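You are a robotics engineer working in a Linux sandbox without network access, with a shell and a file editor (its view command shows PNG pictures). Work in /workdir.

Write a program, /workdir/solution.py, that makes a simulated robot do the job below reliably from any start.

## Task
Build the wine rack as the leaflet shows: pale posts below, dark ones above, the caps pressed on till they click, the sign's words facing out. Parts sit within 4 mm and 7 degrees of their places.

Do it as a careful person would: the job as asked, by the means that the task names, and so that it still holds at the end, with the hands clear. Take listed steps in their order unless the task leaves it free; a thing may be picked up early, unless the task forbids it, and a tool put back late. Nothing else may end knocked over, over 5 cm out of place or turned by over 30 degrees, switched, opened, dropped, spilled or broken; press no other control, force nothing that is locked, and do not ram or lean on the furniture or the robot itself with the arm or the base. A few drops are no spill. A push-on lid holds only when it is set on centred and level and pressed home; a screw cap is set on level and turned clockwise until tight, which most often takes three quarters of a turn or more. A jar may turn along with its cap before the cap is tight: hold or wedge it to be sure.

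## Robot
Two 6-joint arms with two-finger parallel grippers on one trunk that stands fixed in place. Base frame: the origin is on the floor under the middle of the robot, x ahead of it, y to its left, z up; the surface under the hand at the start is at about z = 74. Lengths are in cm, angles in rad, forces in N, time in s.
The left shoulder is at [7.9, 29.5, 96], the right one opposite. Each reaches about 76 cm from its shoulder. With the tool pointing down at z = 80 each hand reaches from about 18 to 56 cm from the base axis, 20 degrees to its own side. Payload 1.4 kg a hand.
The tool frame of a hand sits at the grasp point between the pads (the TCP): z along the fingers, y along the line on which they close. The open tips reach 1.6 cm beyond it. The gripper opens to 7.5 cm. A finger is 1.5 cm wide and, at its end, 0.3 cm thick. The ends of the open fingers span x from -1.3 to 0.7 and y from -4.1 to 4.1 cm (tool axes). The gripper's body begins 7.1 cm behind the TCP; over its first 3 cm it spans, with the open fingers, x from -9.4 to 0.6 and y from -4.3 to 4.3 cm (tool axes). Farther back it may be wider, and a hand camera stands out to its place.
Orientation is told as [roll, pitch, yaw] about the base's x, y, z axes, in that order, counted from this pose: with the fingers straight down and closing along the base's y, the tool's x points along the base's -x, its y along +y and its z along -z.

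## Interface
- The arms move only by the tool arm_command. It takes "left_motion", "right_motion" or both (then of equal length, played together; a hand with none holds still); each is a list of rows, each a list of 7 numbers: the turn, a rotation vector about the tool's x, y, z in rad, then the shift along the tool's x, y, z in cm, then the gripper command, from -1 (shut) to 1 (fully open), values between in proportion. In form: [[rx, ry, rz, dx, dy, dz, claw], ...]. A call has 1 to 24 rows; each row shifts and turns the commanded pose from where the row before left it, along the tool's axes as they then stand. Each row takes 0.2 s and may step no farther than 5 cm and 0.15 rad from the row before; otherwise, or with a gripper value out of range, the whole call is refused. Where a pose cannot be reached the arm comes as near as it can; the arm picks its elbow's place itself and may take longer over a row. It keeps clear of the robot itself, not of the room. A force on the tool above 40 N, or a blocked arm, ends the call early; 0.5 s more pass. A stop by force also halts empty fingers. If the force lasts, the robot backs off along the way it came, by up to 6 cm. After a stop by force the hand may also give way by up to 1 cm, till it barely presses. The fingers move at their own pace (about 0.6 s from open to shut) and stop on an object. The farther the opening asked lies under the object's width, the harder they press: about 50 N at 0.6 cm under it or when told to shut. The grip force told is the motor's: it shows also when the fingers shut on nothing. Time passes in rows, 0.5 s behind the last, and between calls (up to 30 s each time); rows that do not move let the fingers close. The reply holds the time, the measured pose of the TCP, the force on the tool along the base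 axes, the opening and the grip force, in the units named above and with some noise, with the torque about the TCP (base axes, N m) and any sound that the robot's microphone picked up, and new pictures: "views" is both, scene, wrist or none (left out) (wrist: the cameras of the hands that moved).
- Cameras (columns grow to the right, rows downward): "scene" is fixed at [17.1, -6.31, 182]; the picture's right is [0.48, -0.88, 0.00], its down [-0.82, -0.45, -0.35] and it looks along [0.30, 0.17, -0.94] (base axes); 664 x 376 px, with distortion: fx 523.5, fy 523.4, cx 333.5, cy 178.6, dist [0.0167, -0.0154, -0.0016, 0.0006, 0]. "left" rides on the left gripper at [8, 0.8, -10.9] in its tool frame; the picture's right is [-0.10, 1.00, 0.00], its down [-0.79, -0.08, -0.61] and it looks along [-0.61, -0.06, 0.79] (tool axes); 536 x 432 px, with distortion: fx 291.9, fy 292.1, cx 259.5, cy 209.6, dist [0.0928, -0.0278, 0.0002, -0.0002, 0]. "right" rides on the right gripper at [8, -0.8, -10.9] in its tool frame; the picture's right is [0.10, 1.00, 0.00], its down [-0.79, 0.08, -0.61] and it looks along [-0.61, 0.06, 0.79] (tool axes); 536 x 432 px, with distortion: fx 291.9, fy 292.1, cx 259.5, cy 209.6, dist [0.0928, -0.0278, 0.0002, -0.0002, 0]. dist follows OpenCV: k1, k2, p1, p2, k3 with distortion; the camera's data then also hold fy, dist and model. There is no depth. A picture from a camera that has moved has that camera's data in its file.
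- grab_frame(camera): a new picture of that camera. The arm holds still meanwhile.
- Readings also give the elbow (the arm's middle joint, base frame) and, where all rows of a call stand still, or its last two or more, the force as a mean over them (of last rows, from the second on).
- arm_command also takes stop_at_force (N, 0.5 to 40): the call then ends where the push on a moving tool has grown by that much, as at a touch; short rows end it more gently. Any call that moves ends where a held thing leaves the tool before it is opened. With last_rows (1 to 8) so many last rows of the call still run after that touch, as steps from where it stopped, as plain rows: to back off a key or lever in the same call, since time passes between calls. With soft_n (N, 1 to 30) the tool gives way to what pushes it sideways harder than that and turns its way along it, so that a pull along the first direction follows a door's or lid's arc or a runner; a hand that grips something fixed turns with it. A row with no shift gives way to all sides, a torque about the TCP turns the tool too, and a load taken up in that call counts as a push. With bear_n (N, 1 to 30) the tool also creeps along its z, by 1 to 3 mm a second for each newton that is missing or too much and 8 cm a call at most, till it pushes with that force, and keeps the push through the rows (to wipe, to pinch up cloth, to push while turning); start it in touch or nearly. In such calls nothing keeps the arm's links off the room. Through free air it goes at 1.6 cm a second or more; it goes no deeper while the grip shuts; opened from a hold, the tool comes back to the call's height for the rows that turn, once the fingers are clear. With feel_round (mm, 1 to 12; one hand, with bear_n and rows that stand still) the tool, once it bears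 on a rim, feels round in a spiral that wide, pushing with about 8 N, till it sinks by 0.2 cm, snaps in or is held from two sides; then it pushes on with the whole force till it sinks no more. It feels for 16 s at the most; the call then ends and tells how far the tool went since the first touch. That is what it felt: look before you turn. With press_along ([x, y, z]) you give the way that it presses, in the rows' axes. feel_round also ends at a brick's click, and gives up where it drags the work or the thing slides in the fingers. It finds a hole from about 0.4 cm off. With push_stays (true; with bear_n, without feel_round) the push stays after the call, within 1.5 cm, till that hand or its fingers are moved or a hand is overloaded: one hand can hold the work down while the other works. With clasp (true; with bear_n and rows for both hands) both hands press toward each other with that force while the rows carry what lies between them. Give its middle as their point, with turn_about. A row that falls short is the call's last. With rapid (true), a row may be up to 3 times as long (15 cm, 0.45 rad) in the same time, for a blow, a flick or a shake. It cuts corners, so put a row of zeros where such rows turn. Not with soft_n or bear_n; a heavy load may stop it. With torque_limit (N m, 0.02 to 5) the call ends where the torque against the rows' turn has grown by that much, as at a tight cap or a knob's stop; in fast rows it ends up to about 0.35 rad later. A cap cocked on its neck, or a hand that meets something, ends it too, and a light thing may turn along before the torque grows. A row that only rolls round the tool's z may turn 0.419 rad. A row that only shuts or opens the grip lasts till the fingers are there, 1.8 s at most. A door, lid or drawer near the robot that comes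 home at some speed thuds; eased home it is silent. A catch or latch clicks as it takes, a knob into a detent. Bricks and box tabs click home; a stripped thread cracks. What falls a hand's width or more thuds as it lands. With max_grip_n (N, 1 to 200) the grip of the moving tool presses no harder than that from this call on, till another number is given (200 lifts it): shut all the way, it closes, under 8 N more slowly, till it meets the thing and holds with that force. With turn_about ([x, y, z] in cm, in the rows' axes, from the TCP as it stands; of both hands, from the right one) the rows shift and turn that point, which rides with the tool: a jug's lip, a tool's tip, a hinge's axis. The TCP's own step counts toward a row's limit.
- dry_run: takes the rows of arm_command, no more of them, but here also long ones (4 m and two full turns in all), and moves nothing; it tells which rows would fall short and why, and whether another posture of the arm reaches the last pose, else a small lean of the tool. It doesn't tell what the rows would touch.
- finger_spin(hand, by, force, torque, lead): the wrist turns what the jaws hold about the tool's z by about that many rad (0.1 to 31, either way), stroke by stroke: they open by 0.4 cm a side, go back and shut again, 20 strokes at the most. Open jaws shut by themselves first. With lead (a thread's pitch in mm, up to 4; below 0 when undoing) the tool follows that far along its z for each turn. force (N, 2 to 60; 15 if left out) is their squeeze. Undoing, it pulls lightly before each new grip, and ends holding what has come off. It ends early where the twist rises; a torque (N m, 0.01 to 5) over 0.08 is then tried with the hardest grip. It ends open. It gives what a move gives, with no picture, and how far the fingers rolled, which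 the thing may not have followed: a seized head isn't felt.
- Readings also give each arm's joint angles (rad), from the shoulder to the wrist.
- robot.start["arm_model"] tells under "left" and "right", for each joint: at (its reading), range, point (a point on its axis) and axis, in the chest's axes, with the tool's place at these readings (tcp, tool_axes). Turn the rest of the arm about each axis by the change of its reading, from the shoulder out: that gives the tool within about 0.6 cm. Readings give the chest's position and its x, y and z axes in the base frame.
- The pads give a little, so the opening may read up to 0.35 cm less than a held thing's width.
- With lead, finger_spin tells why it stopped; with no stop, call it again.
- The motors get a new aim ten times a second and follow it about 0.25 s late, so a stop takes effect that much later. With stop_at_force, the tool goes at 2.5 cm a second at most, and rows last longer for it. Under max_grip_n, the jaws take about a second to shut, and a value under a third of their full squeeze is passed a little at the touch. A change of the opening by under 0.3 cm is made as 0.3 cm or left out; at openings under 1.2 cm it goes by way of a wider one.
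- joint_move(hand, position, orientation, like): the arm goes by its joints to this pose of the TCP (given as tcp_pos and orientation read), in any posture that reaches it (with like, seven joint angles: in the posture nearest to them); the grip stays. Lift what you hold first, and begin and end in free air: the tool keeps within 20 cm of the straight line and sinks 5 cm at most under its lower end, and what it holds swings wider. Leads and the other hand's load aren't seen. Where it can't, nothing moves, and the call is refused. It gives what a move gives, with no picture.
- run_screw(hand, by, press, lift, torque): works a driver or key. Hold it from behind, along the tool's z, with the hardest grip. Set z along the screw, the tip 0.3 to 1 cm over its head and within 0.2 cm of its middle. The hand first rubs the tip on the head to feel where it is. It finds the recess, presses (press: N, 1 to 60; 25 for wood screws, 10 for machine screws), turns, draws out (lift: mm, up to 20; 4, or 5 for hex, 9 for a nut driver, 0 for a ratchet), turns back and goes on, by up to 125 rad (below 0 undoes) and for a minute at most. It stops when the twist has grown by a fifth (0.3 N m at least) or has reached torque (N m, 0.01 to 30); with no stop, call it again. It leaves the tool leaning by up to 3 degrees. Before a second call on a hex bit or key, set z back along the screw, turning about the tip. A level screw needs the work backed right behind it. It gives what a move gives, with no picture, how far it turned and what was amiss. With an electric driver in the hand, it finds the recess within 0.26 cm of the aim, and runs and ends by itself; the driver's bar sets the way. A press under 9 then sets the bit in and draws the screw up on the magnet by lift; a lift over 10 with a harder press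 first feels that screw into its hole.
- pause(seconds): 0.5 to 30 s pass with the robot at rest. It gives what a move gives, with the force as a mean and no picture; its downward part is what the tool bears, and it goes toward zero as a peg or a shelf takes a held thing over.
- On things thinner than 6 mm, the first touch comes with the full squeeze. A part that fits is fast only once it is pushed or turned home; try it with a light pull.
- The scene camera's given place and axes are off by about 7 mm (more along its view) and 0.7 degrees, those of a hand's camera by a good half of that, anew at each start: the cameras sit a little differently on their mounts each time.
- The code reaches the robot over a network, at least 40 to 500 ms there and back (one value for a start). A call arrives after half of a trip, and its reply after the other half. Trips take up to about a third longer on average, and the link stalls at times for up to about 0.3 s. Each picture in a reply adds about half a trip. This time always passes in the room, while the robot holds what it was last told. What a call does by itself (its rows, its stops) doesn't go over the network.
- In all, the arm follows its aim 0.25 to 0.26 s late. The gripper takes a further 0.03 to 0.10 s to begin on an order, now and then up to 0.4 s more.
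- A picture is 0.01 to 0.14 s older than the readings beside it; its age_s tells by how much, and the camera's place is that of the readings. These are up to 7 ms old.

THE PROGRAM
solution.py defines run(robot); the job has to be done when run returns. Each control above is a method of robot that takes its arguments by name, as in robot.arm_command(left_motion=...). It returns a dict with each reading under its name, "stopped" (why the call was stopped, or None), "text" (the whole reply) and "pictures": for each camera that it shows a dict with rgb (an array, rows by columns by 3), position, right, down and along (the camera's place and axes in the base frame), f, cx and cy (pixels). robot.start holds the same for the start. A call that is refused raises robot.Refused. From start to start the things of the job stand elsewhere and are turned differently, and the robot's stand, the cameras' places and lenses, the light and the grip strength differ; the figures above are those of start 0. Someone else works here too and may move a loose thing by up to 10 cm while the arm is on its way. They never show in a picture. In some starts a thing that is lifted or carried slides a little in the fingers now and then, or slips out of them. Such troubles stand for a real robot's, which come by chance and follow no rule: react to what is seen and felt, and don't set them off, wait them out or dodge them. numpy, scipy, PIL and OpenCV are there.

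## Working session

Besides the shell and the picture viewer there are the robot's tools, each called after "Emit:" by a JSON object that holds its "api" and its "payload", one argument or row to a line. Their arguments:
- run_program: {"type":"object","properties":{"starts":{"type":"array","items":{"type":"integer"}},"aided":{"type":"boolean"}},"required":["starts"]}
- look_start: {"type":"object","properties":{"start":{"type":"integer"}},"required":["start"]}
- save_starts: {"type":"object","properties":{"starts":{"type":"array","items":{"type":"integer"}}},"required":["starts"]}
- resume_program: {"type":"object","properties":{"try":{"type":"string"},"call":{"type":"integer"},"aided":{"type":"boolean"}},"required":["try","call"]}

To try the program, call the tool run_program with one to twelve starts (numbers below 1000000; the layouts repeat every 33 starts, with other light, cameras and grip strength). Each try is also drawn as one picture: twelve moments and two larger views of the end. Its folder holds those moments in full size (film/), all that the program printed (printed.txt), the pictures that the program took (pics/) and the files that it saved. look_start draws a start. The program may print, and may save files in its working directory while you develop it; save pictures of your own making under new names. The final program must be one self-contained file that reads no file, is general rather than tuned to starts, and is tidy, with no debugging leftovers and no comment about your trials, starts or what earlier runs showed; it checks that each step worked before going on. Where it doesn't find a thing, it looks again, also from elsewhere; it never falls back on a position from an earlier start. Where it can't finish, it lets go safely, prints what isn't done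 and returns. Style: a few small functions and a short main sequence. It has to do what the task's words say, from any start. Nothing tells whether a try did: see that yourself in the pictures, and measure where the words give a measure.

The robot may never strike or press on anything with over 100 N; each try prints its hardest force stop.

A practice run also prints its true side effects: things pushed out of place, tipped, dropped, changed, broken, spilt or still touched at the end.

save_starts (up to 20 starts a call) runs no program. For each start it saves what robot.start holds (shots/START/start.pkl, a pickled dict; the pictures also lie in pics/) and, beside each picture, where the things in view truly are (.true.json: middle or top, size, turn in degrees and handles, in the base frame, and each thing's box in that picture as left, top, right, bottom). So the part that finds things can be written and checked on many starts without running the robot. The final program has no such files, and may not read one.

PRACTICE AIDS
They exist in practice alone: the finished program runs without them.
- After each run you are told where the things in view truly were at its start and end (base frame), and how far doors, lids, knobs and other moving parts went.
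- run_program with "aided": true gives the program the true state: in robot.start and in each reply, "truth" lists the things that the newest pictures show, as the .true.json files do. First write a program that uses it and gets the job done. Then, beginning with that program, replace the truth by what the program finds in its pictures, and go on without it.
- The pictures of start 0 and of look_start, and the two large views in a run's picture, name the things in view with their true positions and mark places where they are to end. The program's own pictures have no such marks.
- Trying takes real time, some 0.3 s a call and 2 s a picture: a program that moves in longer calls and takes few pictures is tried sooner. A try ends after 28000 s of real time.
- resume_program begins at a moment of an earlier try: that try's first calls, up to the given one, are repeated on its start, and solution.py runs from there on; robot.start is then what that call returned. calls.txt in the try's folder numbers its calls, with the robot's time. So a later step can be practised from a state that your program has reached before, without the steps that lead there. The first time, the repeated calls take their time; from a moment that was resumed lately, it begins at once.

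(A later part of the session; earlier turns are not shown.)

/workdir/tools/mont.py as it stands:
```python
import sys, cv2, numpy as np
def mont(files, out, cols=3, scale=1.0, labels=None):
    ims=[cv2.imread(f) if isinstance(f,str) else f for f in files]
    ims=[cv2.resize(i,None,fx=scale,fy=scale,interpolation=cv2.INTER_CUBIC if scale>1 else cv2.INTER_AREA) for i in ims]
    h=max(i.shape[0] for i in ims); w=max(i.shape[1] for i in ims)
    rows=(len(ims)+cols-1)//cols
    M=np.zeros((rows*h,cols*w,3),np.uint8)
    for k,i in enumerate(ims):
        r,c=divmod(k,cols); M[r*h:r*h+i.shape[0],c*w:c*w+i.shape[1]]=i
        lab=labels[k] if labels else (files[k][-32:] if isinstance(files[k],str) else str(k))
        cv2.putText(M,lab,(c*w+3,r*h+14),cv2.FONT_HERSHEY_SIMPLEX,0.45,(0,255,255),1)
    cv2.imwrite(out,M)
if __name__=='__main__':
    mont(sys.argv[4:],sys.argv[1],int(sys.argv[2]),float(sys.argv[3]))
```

View /workdir/view/a.png

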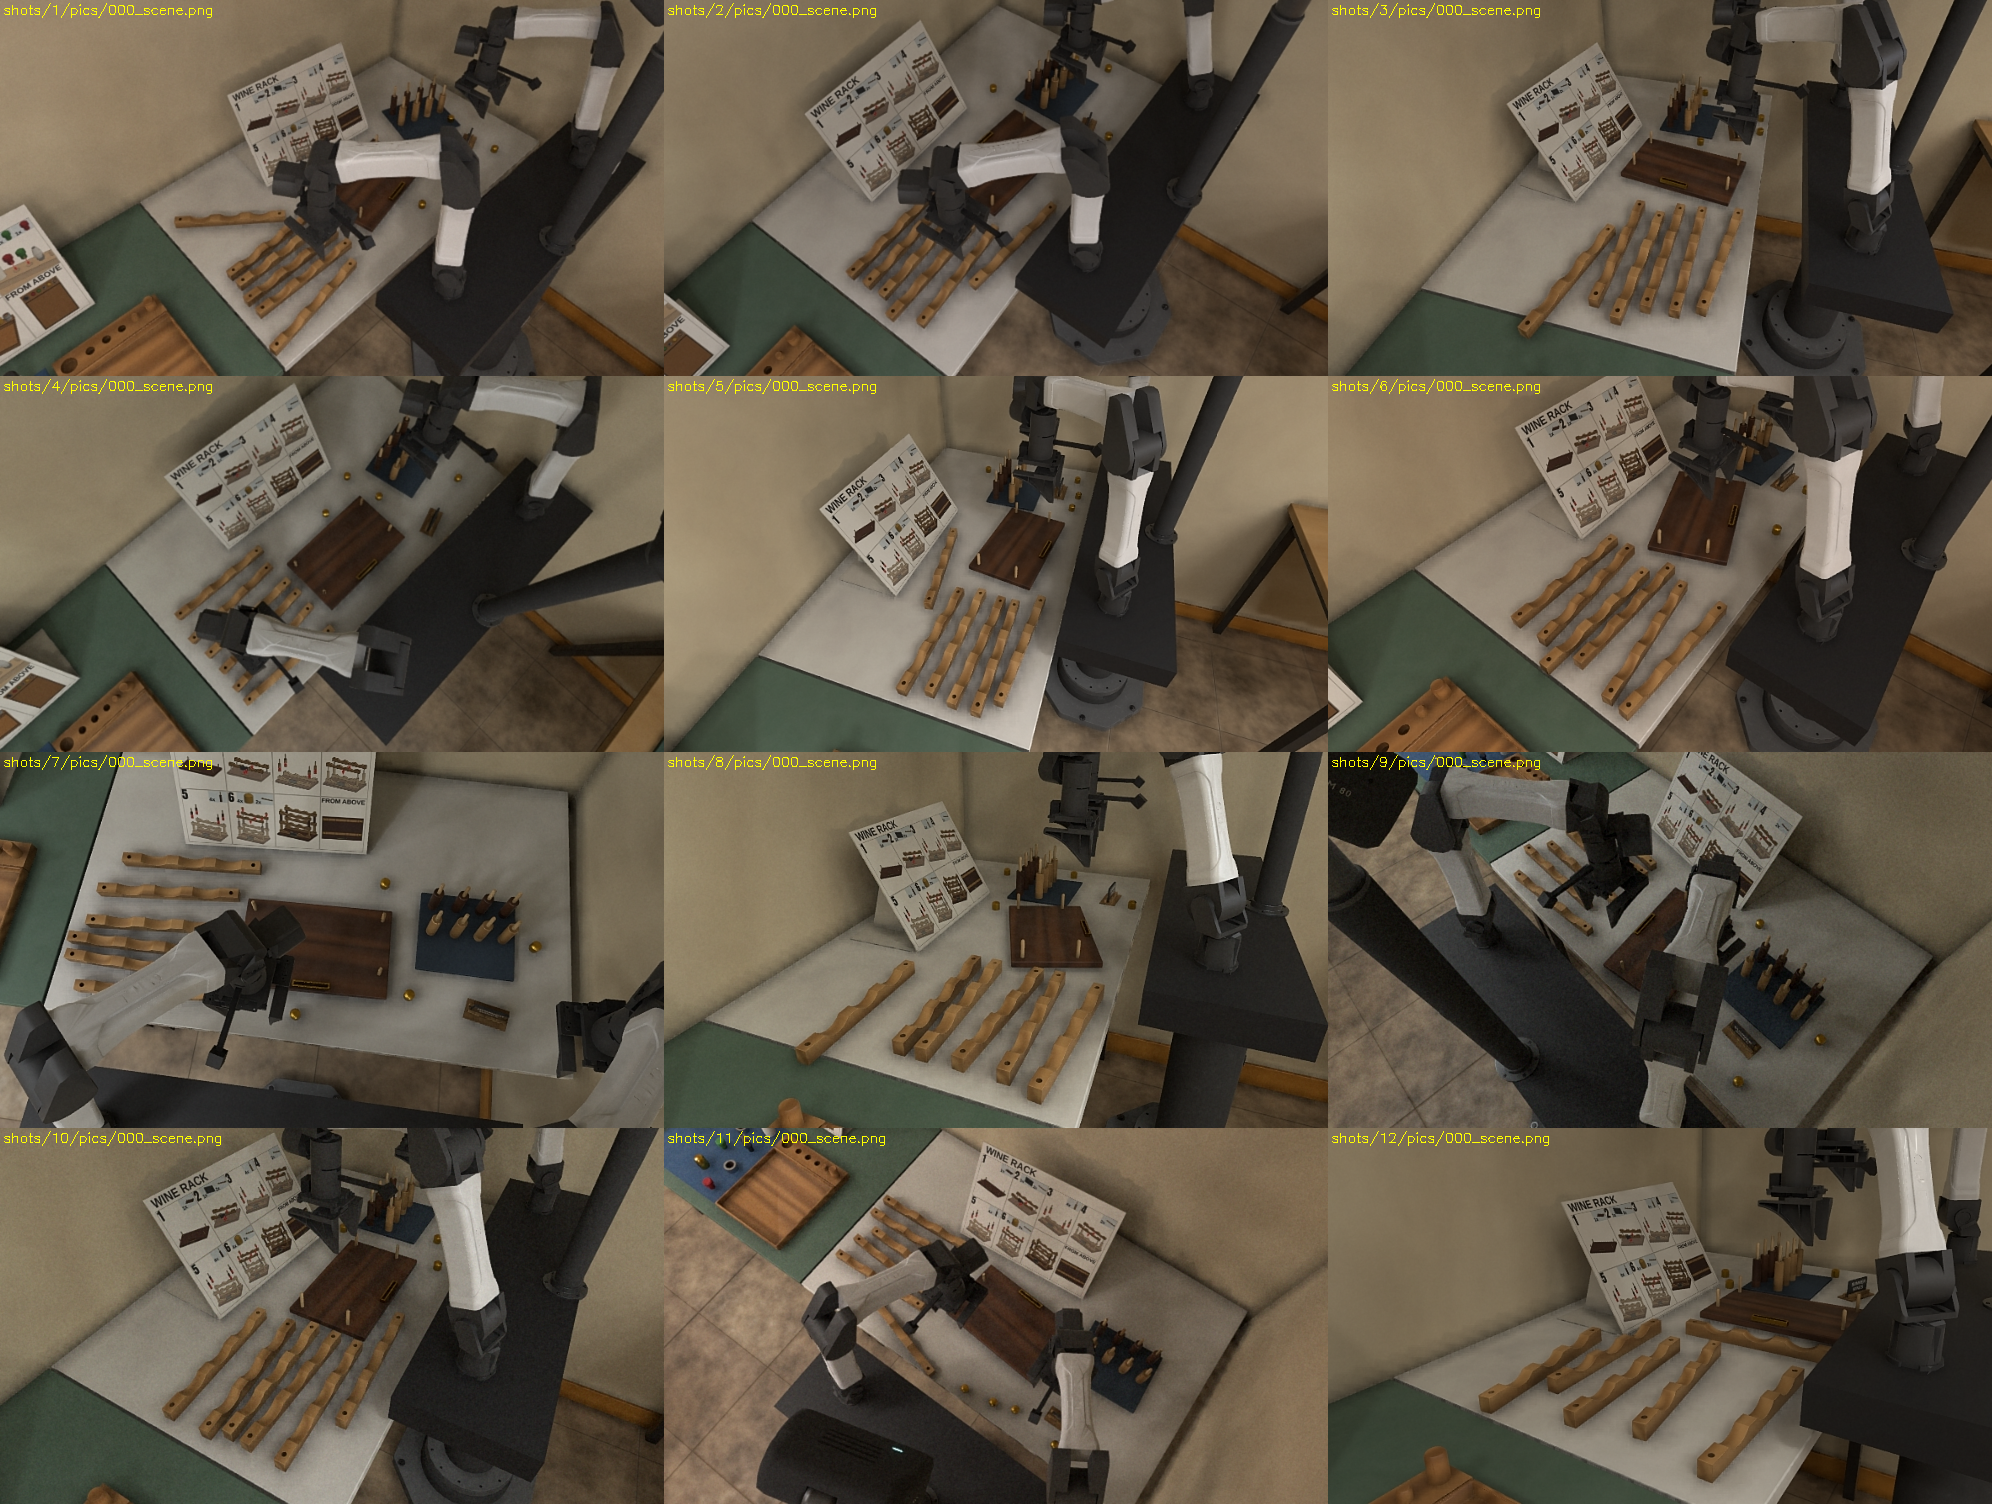

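```bash
cd /workdir; python3 tools/mont.py view/a.png 3 1 shots/{13,14,15,16,17,18,19,20,21,22,23,24}/pics/000_scene.png;  python3 tools/mont.py view/b.png 3 1 shots/{25,26,27,28,29,30,31,32}/pics/000_scene.png
python3 - <<'E'
import json,pickle
for s in range(33):
    d=pickle.load(open(f'/workdir/shots/{s}/start.pkl','rb'))
    p=d['pictures']
    print(s,d['left_tcp_pos'],d['right_tcp_pos'],d['chest position'],'scene',p['scene']['position'],p['scene']['f'],p['scene']['rgb'].shape,'L',p['left']['f'],p['left']['rgb'].shape,p['left']['dist'][:2],p['left']['model'],'R',p['right']['f'], d['arm_model']['left']['point'][0])
E
```

```text
0 [33.32, 21.33, 98.91] [31.61, -10.94, 96.05] [0.0, 0.01, 96.0] scene [ 17.1   -6.31 182.  ] 523.5 (376, 664, 3) L 291.9 (432, 536, 3) [ 0.0928 -0.0278] radial R 291.9 [6.0, 30.0, -4.09]
1 [26.35, 46.47, 98.14] [29.54, -15.49, 99.41] [-0.0, -0.01, 96.01] scene [-18.24  88.68 187.87] 492.5 (376, 664, 3) L 291.9 (432, 536, 3) [ 0.0928 -0.0278] radial R 291.9 [6.0, 30.0, -4.09]
2 [26.14, 46.52, 95.96] [31.3, -11.54, 96.25] [0.01, -0.01, 95.99] scene [ -7.67  83.95 196.68] 523.8 (376, 664, 3) L 291.9 (432, 536, 3) [ 0.0928 -0.0278] radial R 291.9 [6.0, 30.0, -4.09]
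3 [31.84, 10.6, 96.1] [33.9, -20.08, 96.11] [0.0, 0.01, 96.0] scene [ 32.35  94.65 147.82] 407.4 (376, 664, 3) L 291.9 (432, 536, 3) [ 0.0928 -0.0278] radial R 291.9 [6.0, 30.0, -4.09]
4 [26.2, 46.27, 95.9] [30.38, -13.78, 100.95] [-0.0, -0.0, 95.99] scene [ 16.28  37.43 185.81] 373.8 (376, 664, 3) L 291.9 (432, 536, 3) [ 0.0928 -0.0278] radial R 291.9 [6.0, 30.0, -4.09]
5 [25.2, 10.23, 101.66] [32.92, -21.64, 96.02] [-0.01, 0.01, 96.01] scene [ 16.17  87.1  150.97] 359.8 (376, 664, 3) L 291.9 (432, 536, 3) [ 0.0928 -0.0278] radial R 291.9 [6.0, 30.0, -4.09]
6 [35.32, 17.43, 96.15] [30.97, -12.37, 96.15] [-0.01, -0.02, 96.0] scene [  2.65  83.24 152.23] 437.4 (376, 664, 3) L 291.9 (432, 536, 3) [ 0.0928 -0.0278] radial R 291.9 [6.0, 30.0, -4.09]
7 [26.75, 5.05, 96.18] [24.3, -48.79, 99.52] [0.0, -0.0, 95.99] scene [ 13.2   -9.32 184.21] 523.8 (376, 664, 3) L 291.9 (432, 536, 3) [ 0.0928 -0.0278] radial R 291.9 [6.0, 30.0, -4.09]
8 [32.51, 8.29, 96.05] [35.15, -17.88, 96.0] [0.0, 0.01, 96.01] scene [ 15.24 108.04 123.73] 469.5 (376, 664, 3) L 291.9 (432, 536, 3) [ 0.0928 -0.0278] radial R 291.9 [6.0, 30.0, -4.09]
9 [25.45, 9.02, 100.11] [30.84, -12.48, 96.13] [0.0, 0.0, 96.01] scene [-1.1000e-01 -3.6290e+01  1.6909e+02] 410.8 (376, 664, 3) L 291.9 (432, 536, 3) [ 0.0928 -0.0278] radial R 291.9 [6.0, 30.0, -4.09]
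10 [37.35, 19.17, 96.15] [30.09, -14.42, 96.01] [-0.01, -0.0, 96.0] scene [  4.26  85.76 147.03] 439.7 (376, 664, 3) L 291.9 (432, 536, 3) [ 0.0928 -0.0278] radial R 291.9 [6.0, 30.0, -4.09]
11 [33.4, 20.33, 96.12] [31.74, -9.96, 96.16] [0.0, -0.0, 96.0] scene [  5.54 -15.68 214.5 ] 523.8 (376, 664, 3) L 291.9 (432, 536, 3) [ 0.0928 -0.0278] radial R 291.9 [6.0, 30.0, -4.09]
12 [27.1, 4.28, 96.23] [27.36, -19.07, 102.78] [0.01, 0.0, 95.99] scene [8.0000e-02 9.9500e+01 1.1505e+02] 523.8 (376, 664, 3) L 291.9 (432, 536, 3) [ 0.0928 -0.0278] radial R 291.9 [6.0, 30.0, -4.09]
13 [33.39, 21.11, 96.15] [31.04, -12.02, 96.17] [-0.01, 0.01, 96.0] scene [  2.94  35.13 184.44] 489.4 (376, 664, 3) L 291.9 (432, 536, 3) [ 0.0928 -0.0278] radial R 291.9 [6.0, 30.0, -4.09]
14 [30.06, 39.56, 95.85] [32.02, -22.99, 100.76] [0.01, 0.0, 95.99] scene [  0.54  90.36 180.86] 485.4 (376, 664, 3) L 291.9 (432, 536, 3) [ 0.0928 -0.0278] radial R 291.9 [6.0, 30.0, -4.09]
15 [26.94, 44.97, 96.07] [31.0, -12.14, 96.1] [-0.0, -0.02, 95.98] scene [ 21.18 -11.6  188.21] 397.1 (376, 664, 3) L 291.9 (432, 536, 3) [ 0.0928 -0.0278] radial R 291.9 [6.0, 30.0, -4.09]
16 [26.49, 45.9, 95.85] [35.38, -17.44, 96.0] [0.01, 0.02, 96.0] scene [  2.26   1.33 148.17] 328.0 (376, 664, 3) L 291.9 (432, 536, 3) [ 0.0928 -0.0278] radial R 291.9 [6.0, 30.0, -4.09]
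17 [37.41, 18.73, 96.15] [30.41, -13.34, 96.11] [-0.0, 0.02, 96.0] scene [  2.77 100.23 116.34] 460.4 (376, 664, 3) L 291.9 (432, 536, 3) [ 0.0928 -0.0278] radial R 291.9 [6.0, 30.0, -4.09]
18 [30.21, 14.61, 96.0] [35.23, -17.66, 95.99] [-0.01, 0.0, 96.01] scene [ 11.86 101.53 112.25] 458.3 (376, 664, 3) L 291.9 (432, 536, 3) [ 0.0928 -0.0278] radial R 291.9 [6.0, 30.0, -4.09]
19 [30.49, 13.07, 101.07] [30.21, -13.97, 99.42] [-0.0, 0.02, 95.99] scene [  0.35 105.25 141.63] 369.4 (376, 664, 3) L 291.9 (432, 536, 3) [ 0.0928 -0.0278] radial R 291.9 [6.0, 30.0, -4.09]
20 [25.42, 47.41, 98.71] [31.17, -11.99, 96.16] [0.0, 0.0, 96.01] scene [ 16.36  79.24 166.1 ] 346.0 (376, 664, 3) L 291.9 (432, 536, 3) [ 0.0928 -0.0278] radial R 291.9 [6.0, 30.0, -4.09]
21 [26.48, 7.38, 99.97] [29.91, -14.8, 98.54] [0.01, -0.03, 96.02] scene [  8.29  66.58 158.3 ] 370.0 (376, 664, 3) L 291.9 (432, 536, 3) [ 0.0928 -0.0278] radial R 291.9 [6.0, 30.0, -4.09]
22 [26.18, 8.61, 101.42] [28.14, -17.84, 102.65] [0.03, 0.01, 96.0] scene [ 18.38  34.33 177.71] 369.1 (376, 664, 3) L 291.9 (432, 536, 3) [ 0.0928 -0.0278] radial R 291.9 [6.0, 30.0, -4.09]
23 [31.54, 10.8, 96.21] [30.27, -13.74, 96.16] [0.01, -0.01, 96.0] scene [ -1.7  -30.53 169.79] 509.6 (376, 664, 3) L 291.9 (432, 536, 3) [ 0.0928 -0.0278] radial R 291.9 [6.0, 30.0, -4.09]
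24 [25.31, 9.93, 102.48] [33.97, -20.1, 96.0] [0.01, -0.0, 96.0] scene [ 12.96  79.54 150.96] 354.2 (376, 664, 3) L 291.9 (432, 536, 3) [ 0.0928 -0.0278] radial R 291.9 [6.0, 30.0, -4.09]
25 [30.9, 12.33, 100.13] [35.37, -17.29, 95.97] [-0.01, 0.0, 96.0] scene [-16.25 110.11 159.09] 523.8 (376, 664, 3) L 291.9 (432, 536, 3) [ 0.0928 -0.0278] radial R 291.9 [6.0, 30.0, -4.09]
26 [31.94, 10.54, 96.05] [30.38, -13.97, 98.55] [-0.01, 0.0, 95.99] scene [  8.55 -24.82 221.17] 523.8 (376, 664, 3) L 291.9 (432, 536, 3) [ 0.0928 -0.0278] radial R 291.9 [6.0, 30.0, -4.09]
27 [27.79, 44.11, 95.9] [29.38, -15.35, 101.3] [-0.0, 0.01, 95.99] scene [-14.12 127.74 117.99] 523.8 (376, 664, 3) L 291.9 (432, 536, 3) [ 0.0928 -0.0278] radial R 291.9 [6.0, 30.0, -4.09]
28 [31.96, 22.91, 98.66] [32.08, -8.89, 96.15] [-0.02, -0.01, 95.99] scene [-17.25 112.53 157.51] 523.8 (376, 664, 3) L 291.9 (432, 536, 3) [ 0.0928 -0.0278] radial R 291.9 [6.0, 30.0, -4.09]
29 [26.2, 46.12, 95.88] [30.19, -14.24, 96.12] [-0.01, 0.0, 96.0] scene [ -2.53  83.3  195.36] 485.5 (376, 664, 3) L 291.9 (432, 536, 3) [ 0.0928 -0.0278] radial R 291.9 [6.0, 30.0, -4.09]
30 [26.85, 5.52, 96.22] [31.9, -23.23, 102.88] [-0.01, -0.01, 96.0] scene [ -6.74  84.51 113.36] 523.8 (376, 664, 3) L 291.9 (432, 536, 3) [ 0.0928 -0.0278] radial R 291.9 [6.0, 30.0, -4.09]
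31 [30.66, 12.94, 101.3] [26.04, -7.84, 99.51] [-0.0, 0.01, 96.0] scene [ 18.23   2.05 184.61] 423.6 (376, 664, 3) L 291.9 (432, 536, 3) [ 0.0928 -0.0278] radial R 291.9 [6.0, 30.0, -4.09]
32 [29.01, 16.36, 99.9] [31.41, -11.0, 96.12] [-0.01, -0.02, 96.01] scene [-16.57  82.69 143.32] 495.1 (376, 664, 3) L 291.9 (432, 536, 3) [ 0.0928 -0.0278] radial R 291.9 [6.0, 30.0, -4.09]
```

View /workdir/view/a.png

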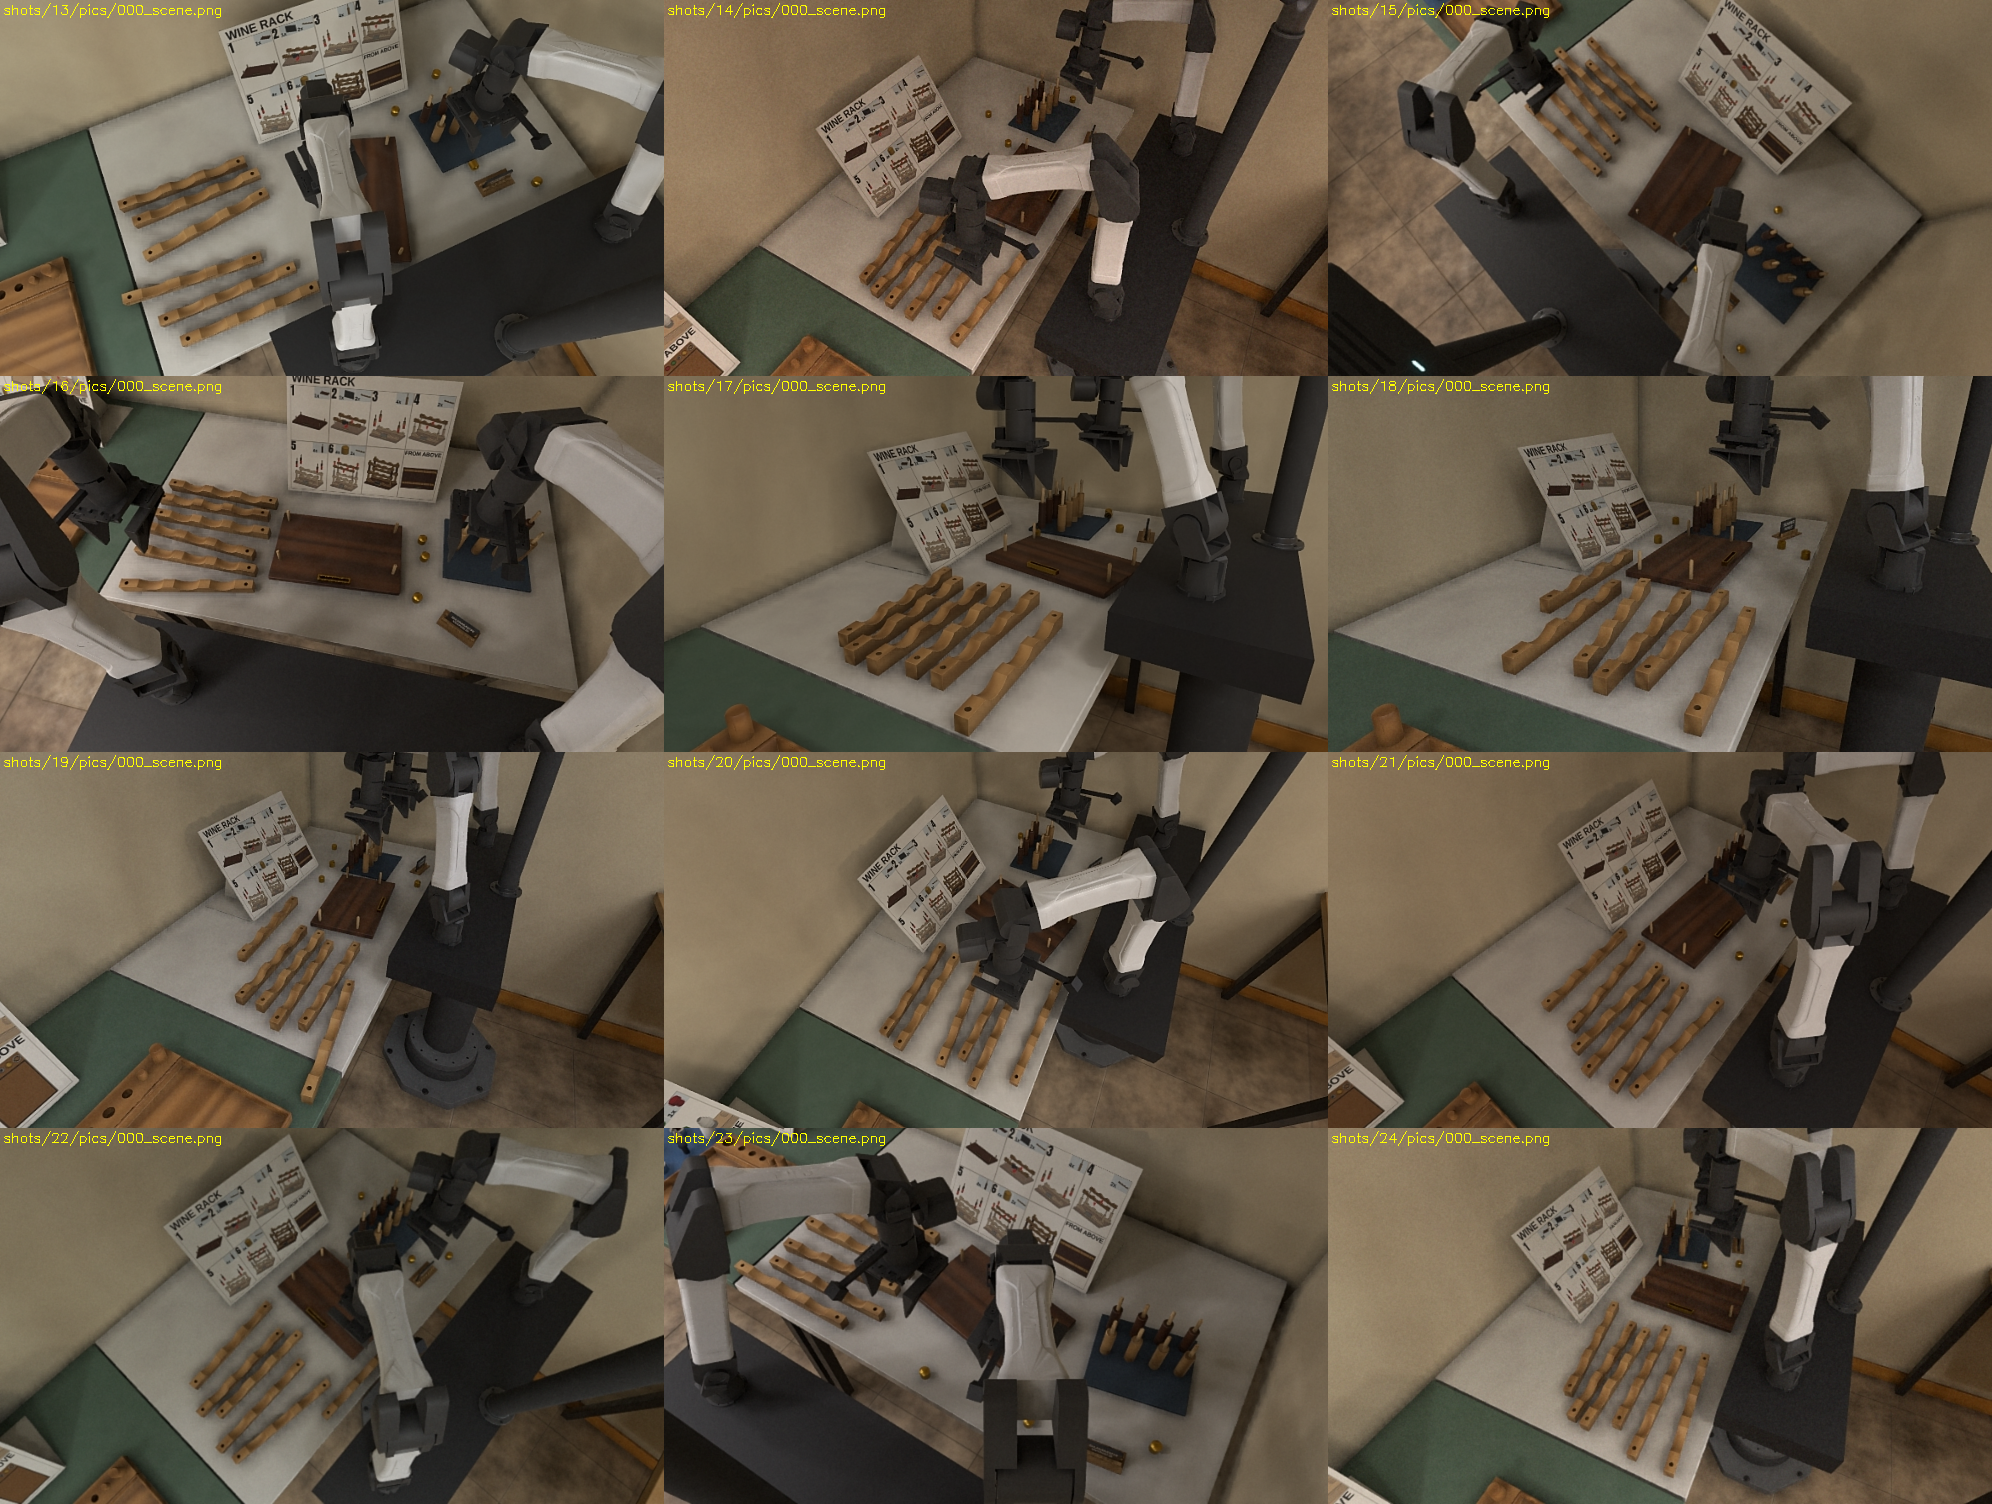

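```bash
cd /workdir; cat > tools/kin.py <<'E'
import numpy as np, pickle
from scipy.spatial.transform import Rotation as Rot
AM=pickle.load(open('/workdir/shots/0/start.pkl','rb'))['arm_model']
DOWN=np.diag([-1.,1,-1])
def fk(h,q,am=None):
    m=(am or AM)[h]
    R=np.eye(3); t=np.zeros(3); pts=[];axs=[]
    for i in range(7):
        a=np.array(m['axis'][i],float); p=np.array(m['point'][i],float)
        pts.append(R@p+t+[0,0,96]); axs.append(R@a)
        if np.linalg.norm(a)<.5: continue
        Ri=Rot.from_rotvec(a/np.linalg.norm(a)*(q[i]-m['at'][i])).as_matrix()
        t=t+R@(p-Ri@p); R=R@Ri
    return R@np.array(m['tcp'])+t+[0,0,96], R@np.array(m['tool_axes']).T, np.array(pts), np.array(axs)
def ik(h,p,R,q0=None,am=None):
    m=(am or AM)[h]
    q=np.array(m['at'] if q0 is None else q0,float); rg=np.array(m['range'])
    for it in range(60):
        pp,RR,pts,axs=fk(h,q,am)
        e=np.r_[p-pp,20*Rot.from_matrix(R@RR.T).as_rotvec()]
        if np.linalg.norm(e)<1e-3: break
        J=np.vstack([np.cross(axs,pp-pts).T,20*axs.T])
        dq=J.T@np.linalg.solve(J@J.T+1.0*np.eye(6),e)
        dq*=min(1,0.4/np.abs(dq).max())
        q=np.clip(q+dq,rg[:,0],rg[:,1])
    return q,np.linalg.norm(e)
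def ori(roll,pitch,yaw): return Rot.from_euler('xyz',[roll,pitch,yaw]).as_matrix()@DOWN
if __name__=='__main__':
    for h in ['left','right']:
        p,R,pts,axs=fk(h,np.zeros(7)); print(h,p,R.round(2),pts.round(2),axs.round(2),sep='\n')
    for z in [76,80,90,100,104,108,112]:
        ok=[]
        for r in range(8,70,1):
            q,e=ik('left',np.array([6+r,30,z]),DOWN)
            if e<.05: ok.append(r)
        print(z,ok[:1],ok[-1:])
E
python3 tools/kin.py
cat > solution.py <<'E'
import numpy as np, pickle
from scipy.spatial.transform import Rotation as Rot
DOWN=np.diag([-1.,1,-1])
def ori(roll,pitch,yaw): return Rot.from_euler('xyz',[roll,pitch,yaw]).as_matrix()@DOWN
LOG=[]
class Arm:
    def __init__(s,robot,h):
        s.r=robot; s.h=h; s.last=robot.start; s.g=1
        s.p,s.R=s.pose()
    def pose(s): return np.array(s.last[s.h+'_tcp_pos']),ori(*s.last[s.h+'_orientation'])
    def go(s,p,R,views='none',step=4,**kw):
        p=np.array(p,float)
        rv=Rot.from_matrix(s.R.T@R).as_rotvec()
        n=int(max(1,np.ceil(np.linalg.norm(p-s.p)/step),np.ceil(np.linalg.norm(rv)/.13)))
        rows=[];Rc=s.R
        for i in range(n):
            rows.append([*(rv/n),*(Rc.T@(p-s.p)/n),s.g]); Rc=Rc@Rot.from_rotvec(rv/n).as_matrix()
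        s.last=s.r.arm_command(**{s.h+'_motion':[[float(x) for x in r] for r in rows]},views=views,**kw)
        s.p,s.R=p,R
        a,B=s.pose()
        print(s.h,'cmd',p,'err',(a-p).round(2),np.degrees(Rot.from_matrix(B@R.T).as_rotvec()).round(1),s.last['stopped'],s.last[s.h+'_wrist_force'])
        LOG.append(s.last)
def run(robot):
    L=Arm(robot,'left');R=Arm(robot,'right')
    print(robot.start.keys()); print(robot.start.get('truth'))
    print([a for a in dir(robot) if not a.startswith('__')])
    R.go([35,-25,100],DOWN,'wrist')
    print(R.last['text'])
    L.go([40,15,100],ori(0,-0.3,0),'wrist')
    L.go([48,15,98],ori(0,-0.3,0),'wrist')
    L.go([52,22,96],ori(0,-0.3,0),'wrist')
    L.go([52,8,96],ori(0,-0.3,0),'wrist')
    L.go([50,15,98],ori(0,0,0),'wrist')
    L.go([45,12,100],ori(0,0.4,0),'wrist')
    L.go([38,10,88],ori(0,0,0),'wrist')
    L.go([35,45,100],ori(0,0.4,0),'wrist')
    L.go([27,41,85],ori(0,0,0),'wrist')
    R.go([48,-22,92],DOWN,'wrist')
    R.go([32,-18,86],DOWN,'wrist')
    R.go([29,-3,82],DOWN,'both')
    pickle.dump(LOG,open('log.pkl','wb'))
E
```

```text
left
[  6.40843189  13.36701384 154.2921392 ]
[[ 1.  0.  0.]
 [ 0. -0. -1.]
 [-0.  1. -0.]]
[[  6.    30.    91.91]
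 [  8.    30.    96.  ]
 [  8.    30.    96.  ]
 [  8.    30.   122.4 ]
 [  2.    30.   146.9 ]
 [ -1.94  30.   154.29]
 [  2.01  26.47 154.29]]
[[ 0.  0. -1.]
 [-0.  1.  0.]
 [ 0.  0.  0.]
 [-0.  1.  0.]
 [-0.  1.  0.]
 [-1. -0.  0.]
 [-0.  1.  0.]]
right
[  6.40773024 -13.36985781 154.29532014]
[[ 1. -0. -0.]
 [ 0.  0.  1.]
 [ 0. -1.  0.]]
[[  6.   -30.    91.91]
 [  8.   -30.    96.  ]
 [  8.   -30.    96.  ]
 [  8.01 -30.   122.4 ]
 [  2.   -30.   146.9 ]
 [ -1.94 -30.   154.29]
 [  2.01 -26.47 154.29]]
[[ 0.  0.  1.]
 [-0.  1.  0.]
 [ 0.  0.  0.]
 [-0.  1.  0.]
 [-0.  1.  0.]
 [ 1.  0. -0.]
 [-0.  1.  0.]]
76 [8] [49]
80 [8] [48]
90 [8] [45]
100 [10] [35]
104 [] []
108 [] []
112 [] []
```

Emit:
{"api": "run_program", "payload": {
  "starts": [0],
  "aided": true
}}

```text
start 0: the program ran to its end; ended at 27 s after 13 calls; force stops 1, the hardest at 40 N; side effects: none; picture: runs/003_start0/film.png
truly, at the start (base frame, cm): rack base middle [48.2, 10.8, 77.0], turned -95.0 degrees; scalloped rail middle [26.6, 40.7, 75.4], turned -97.0 degrees; scalloped rail middle [34.3, 45.6, 75.4], turned -93.0 degrees; scalloped rail middle [40.6, 47.0, 75.4], turned -88.0 degrees; scalloped rail middle [45.8, 47.5, 75.4], turned -90.0 degrees; scalloped rail middle [51.1, 46.1, 75.4], turned -95.0 degrees; scalloped rail middle [58.8, 46.4, 75.4], turned -84.0 degrees; dark post middle [61.2, -15.2, 80.6], turned -98.0 degrees; dark post middle [60.5, -20.4, 80.6], turned -98.0 degrees; dark post middle [59.7, -25.5, 80.6], turned -98.0 degrees; dark post middle [59.0, -30.7, 80.6], turned -98.0 degrees; pale post middle [55.3, -14.3, 80.6], turned -98.0 degrees; pale post middle [54.5, -19.5, 80.6], turned -98.0 degrees; pale post middle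 [53.8, -24.6, 80.6], turned -98.0 degrees; pale post middle [53.0, -29.8, 80.6], turned -98.0 degrees; slate sign middle [34.2, -18.1, 76.5], turned -65.0 degrees
truly, at the end (base frame, cm): rack base middle [48.2, 10.8, 77.0], turned -95.0 degrees; scalloped rail middle [26.6, 40.7, 75.4], turned -97.0 degrees; scalloped rail middle [34.3, 45.6, 75.4], turned -93.0 degrees; scalloped rail middle [40.6, 47.0, 75.4], turned -88.0 degrees; scalloped rail middle [45.8, 47.5, 75.4], turned -90.0 degrees; scalloped rail middle [51.1, 46.1, 75.4], turned -95.0 degrees; scalloped rail middle [58.8, 46.4, 75.4], turned -84.0 degrees; dark post middle [61.2, -15.2, 80.6], turned -98.0 degrees; dark post middle [60.5, -20.4, 80.6], turned -98.0 degrees; dark post middle [59.7, -25.5, 80.6], turned -98.0 degrees; dark post middle [59.0, -30.7, 80.6], turned -98.0 degrees; pale post middle [55.3, -14.3, 80.6], turned -98.0 degrees; pale post middle [54.5, -19.5, 80.6], turned -98.0 degrees; pale post middle [53.8, -24.6, 80.6], turned -98.0 degrees; pale post middle [53.0, -29.8, 80.6], turned -98.0 degrees; slate sign middle [34.2, -18.1, 76.5], turned -65.0 degrees
 'centre': [53.8, -24.6, 80.6], 'size': [2.2, 2.2, 11.6], 'yaw': -98.0, 'tilt': 0, 'foot_top_z': [74.8, 86.4]}, {'name': 'pale post', 'centre': [53.0, -29.8, 80.6], 'size': [2.2, 2.2, 11.6], 'yaw': -98.0, 'tilt': 0, 'foot_top_z': [74.8, 86.4]}, {'name': 'slate sign', 'centre': [34.2, -18.1, 76.5], 'size': [7.0, 0.6, 4.2], 'yaw': -65.0, 'tilt': 0, 'foot_top_z': [74.4, 78.6]}]
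['Refused', '_answer', '_n', 'start']
right cmd [ 35. -25. 100.] err [-0.03 -0.04 -0.24] [-0.4  0.1 -0.2] None [-2.7, -0.1, -1.7]
time: 1.6
left_tcp_pos: [33.32, 21.34, 98.91]
left_orientation: [0.009, -0.002, 0.0]
left_wrist_force: [0.1, 0.7, 0.1]
left_moment: [-0.04, -0.01, 0.04]
left_finger_gap: 7.49
left_gripper_force: 0.1
left_joint angles: [0.271, 0.218, 0.0, 1.546, 1.379, 1.58, 0.271]
left_elbow: [13.4, 27.88, 121.8]
right_tcp_pos: [34.97, -25.04, 99.76]
right_orientation: [-0.007, 0.002, -0.003]
right_wrist_force: [-2.7, -0.1, -1.7]
right_moment: [-0.01, -0.02, -0.04]
right_finger_gap: 7.49
right_gripper_force: 0.0
right_joint angles: [0.15, 0.255, 0.0, 1.468, 1.422, 1.576, 0.154]
right_elbow: [14.6, -28.69, 121.49]
right joints allow a turn about the tool's z of: [1.92, -2.269]
chest position: [0.0, 0.01, 96.0]
chest axes: [[1.0, 0.0, 0.0], [0.0, 1.0, 0.0], [0.0, 0.0, 1.0]]
left cmd [ 40.  15. 100.] err [-0.35  0.22  0.12] [-0.2  0.6  0. ] None [-3.5, 1.4, -2.1]
left cmd [48. 15. 98.] err [-0.08 -0.12  0.18] [ 0.2 -0.4  0.3] None [-4.3, 1.0, -2.4]
left cmd [52. 22. 96.] err [-0.52 -0.23  0.18] [0.4 0.4 0.4] None [-0.4, -0.4, -0.5]
left cmd [52.  8. 96.] err [0.01 1.11 1.06] [-1.3 -1.7 -0.3] None [-1.1, 0.6, 0.6]
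left cmd [50. 15. 98.] err [ 0.84 -4.91 -4.19] [  1.4 -12.3  -0.2] None [1.9, -0.7, -0.8]
left cmd [ 45.  12. 100.] err [ 6.19 -2.11 -4.05] [ -0.1 -38.3   0. ] None [-2.1, 0.6, 0.1]
left cmd [38. 10. 88.] err [15.78 -1.95 -4.71] [ -2.  -39.8   0.7] None [-0.6, -0.7, 0.5]
left cmd [ 35.  45. 100.] err [ 8.18 -1.69 -9.91] [  0.5 -38.6   0.4] None [-2.3, -1.1, -0.3]
left cmd [27. 41. 85.] err [19.21 -0.14 -7.42] [  1.1 -33.4   0.1] stopped in row 5 (left hand): the force on the tool passed its limit at 40 N (the readings are from after the stop); the commanded pose is now the measured one [-0.1, -0.4, 0.7]
right cmd [ 48. -22.  92.] err [ 0.06 -0.54 -0.08] [-0.3 -0.5 -0. ] None [-5.2, -0.2, -1.4]
right cmd [ 32. -18.  86.] err [ 0.29 -0.56 -0.05] [-0.4  0.4  0. ] None [3.2, 1.3, -0.8]
right cmd [29. -3. 82.] err [ 0.09 -0.54  0.  ] [ 0.1 -0.2  0. ] None [-3.3, -2.4, 0.6]
```

```bash
cd /workdir; ls runs/003_start0 runs/003_start0/*/; cat runs/003_start0/calls.txt | cut -c1-250; python3 tools/mont.py view/a.png 3 1.2 runs/003_start0/pics/*{left,right}.png
```

```text
runs/003_start0:
calls.txt
film
film.png
log.pkl
pics
printed.txt
solution.py

runs/003_start0/film/:
00_0s.png
01_5s.png
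02_5s.png
03_11s.png
04_11s.png
05_17s.png
06_17s.png
07_24s.png
08_24s.png
09_26s.png
10_26s.png
11_27s.png

runs/003_start0/pics/:
000_left.json
000_left.png
000_right.json
000_right.png
000_scene.json
000_scene.png
001_right.json
001_right.png
002_left.json
002_left.png
003_left.json
003_left.png
005_left.json
005_left.png
006_left.json
006_left.png
007_left.json
007_left.png
009_left.json
009_left.png
010_left.json
010_left.png
011_left.json
011_left.png
013_left.json
013_left.png
014_right.json
014_right.png
015_right.json
015_right.png
017_right.json
017_right.png
017_scene.json
017_scene.png
1 1.6 s arm_command
2 3.5 s arm_command
3 5.3 s arm_command
4 7.0 s arm_command
5 9.0 s arm_command
6 10.7 s arm_command
7 12.1 s arm_command
8 14.2 s arm_command
9 17.4 s arm_command
10 19.7 s arm_command
11 21.7 s arm_command
12 23.9 s arm_command
13 26.0 s arm_command
```

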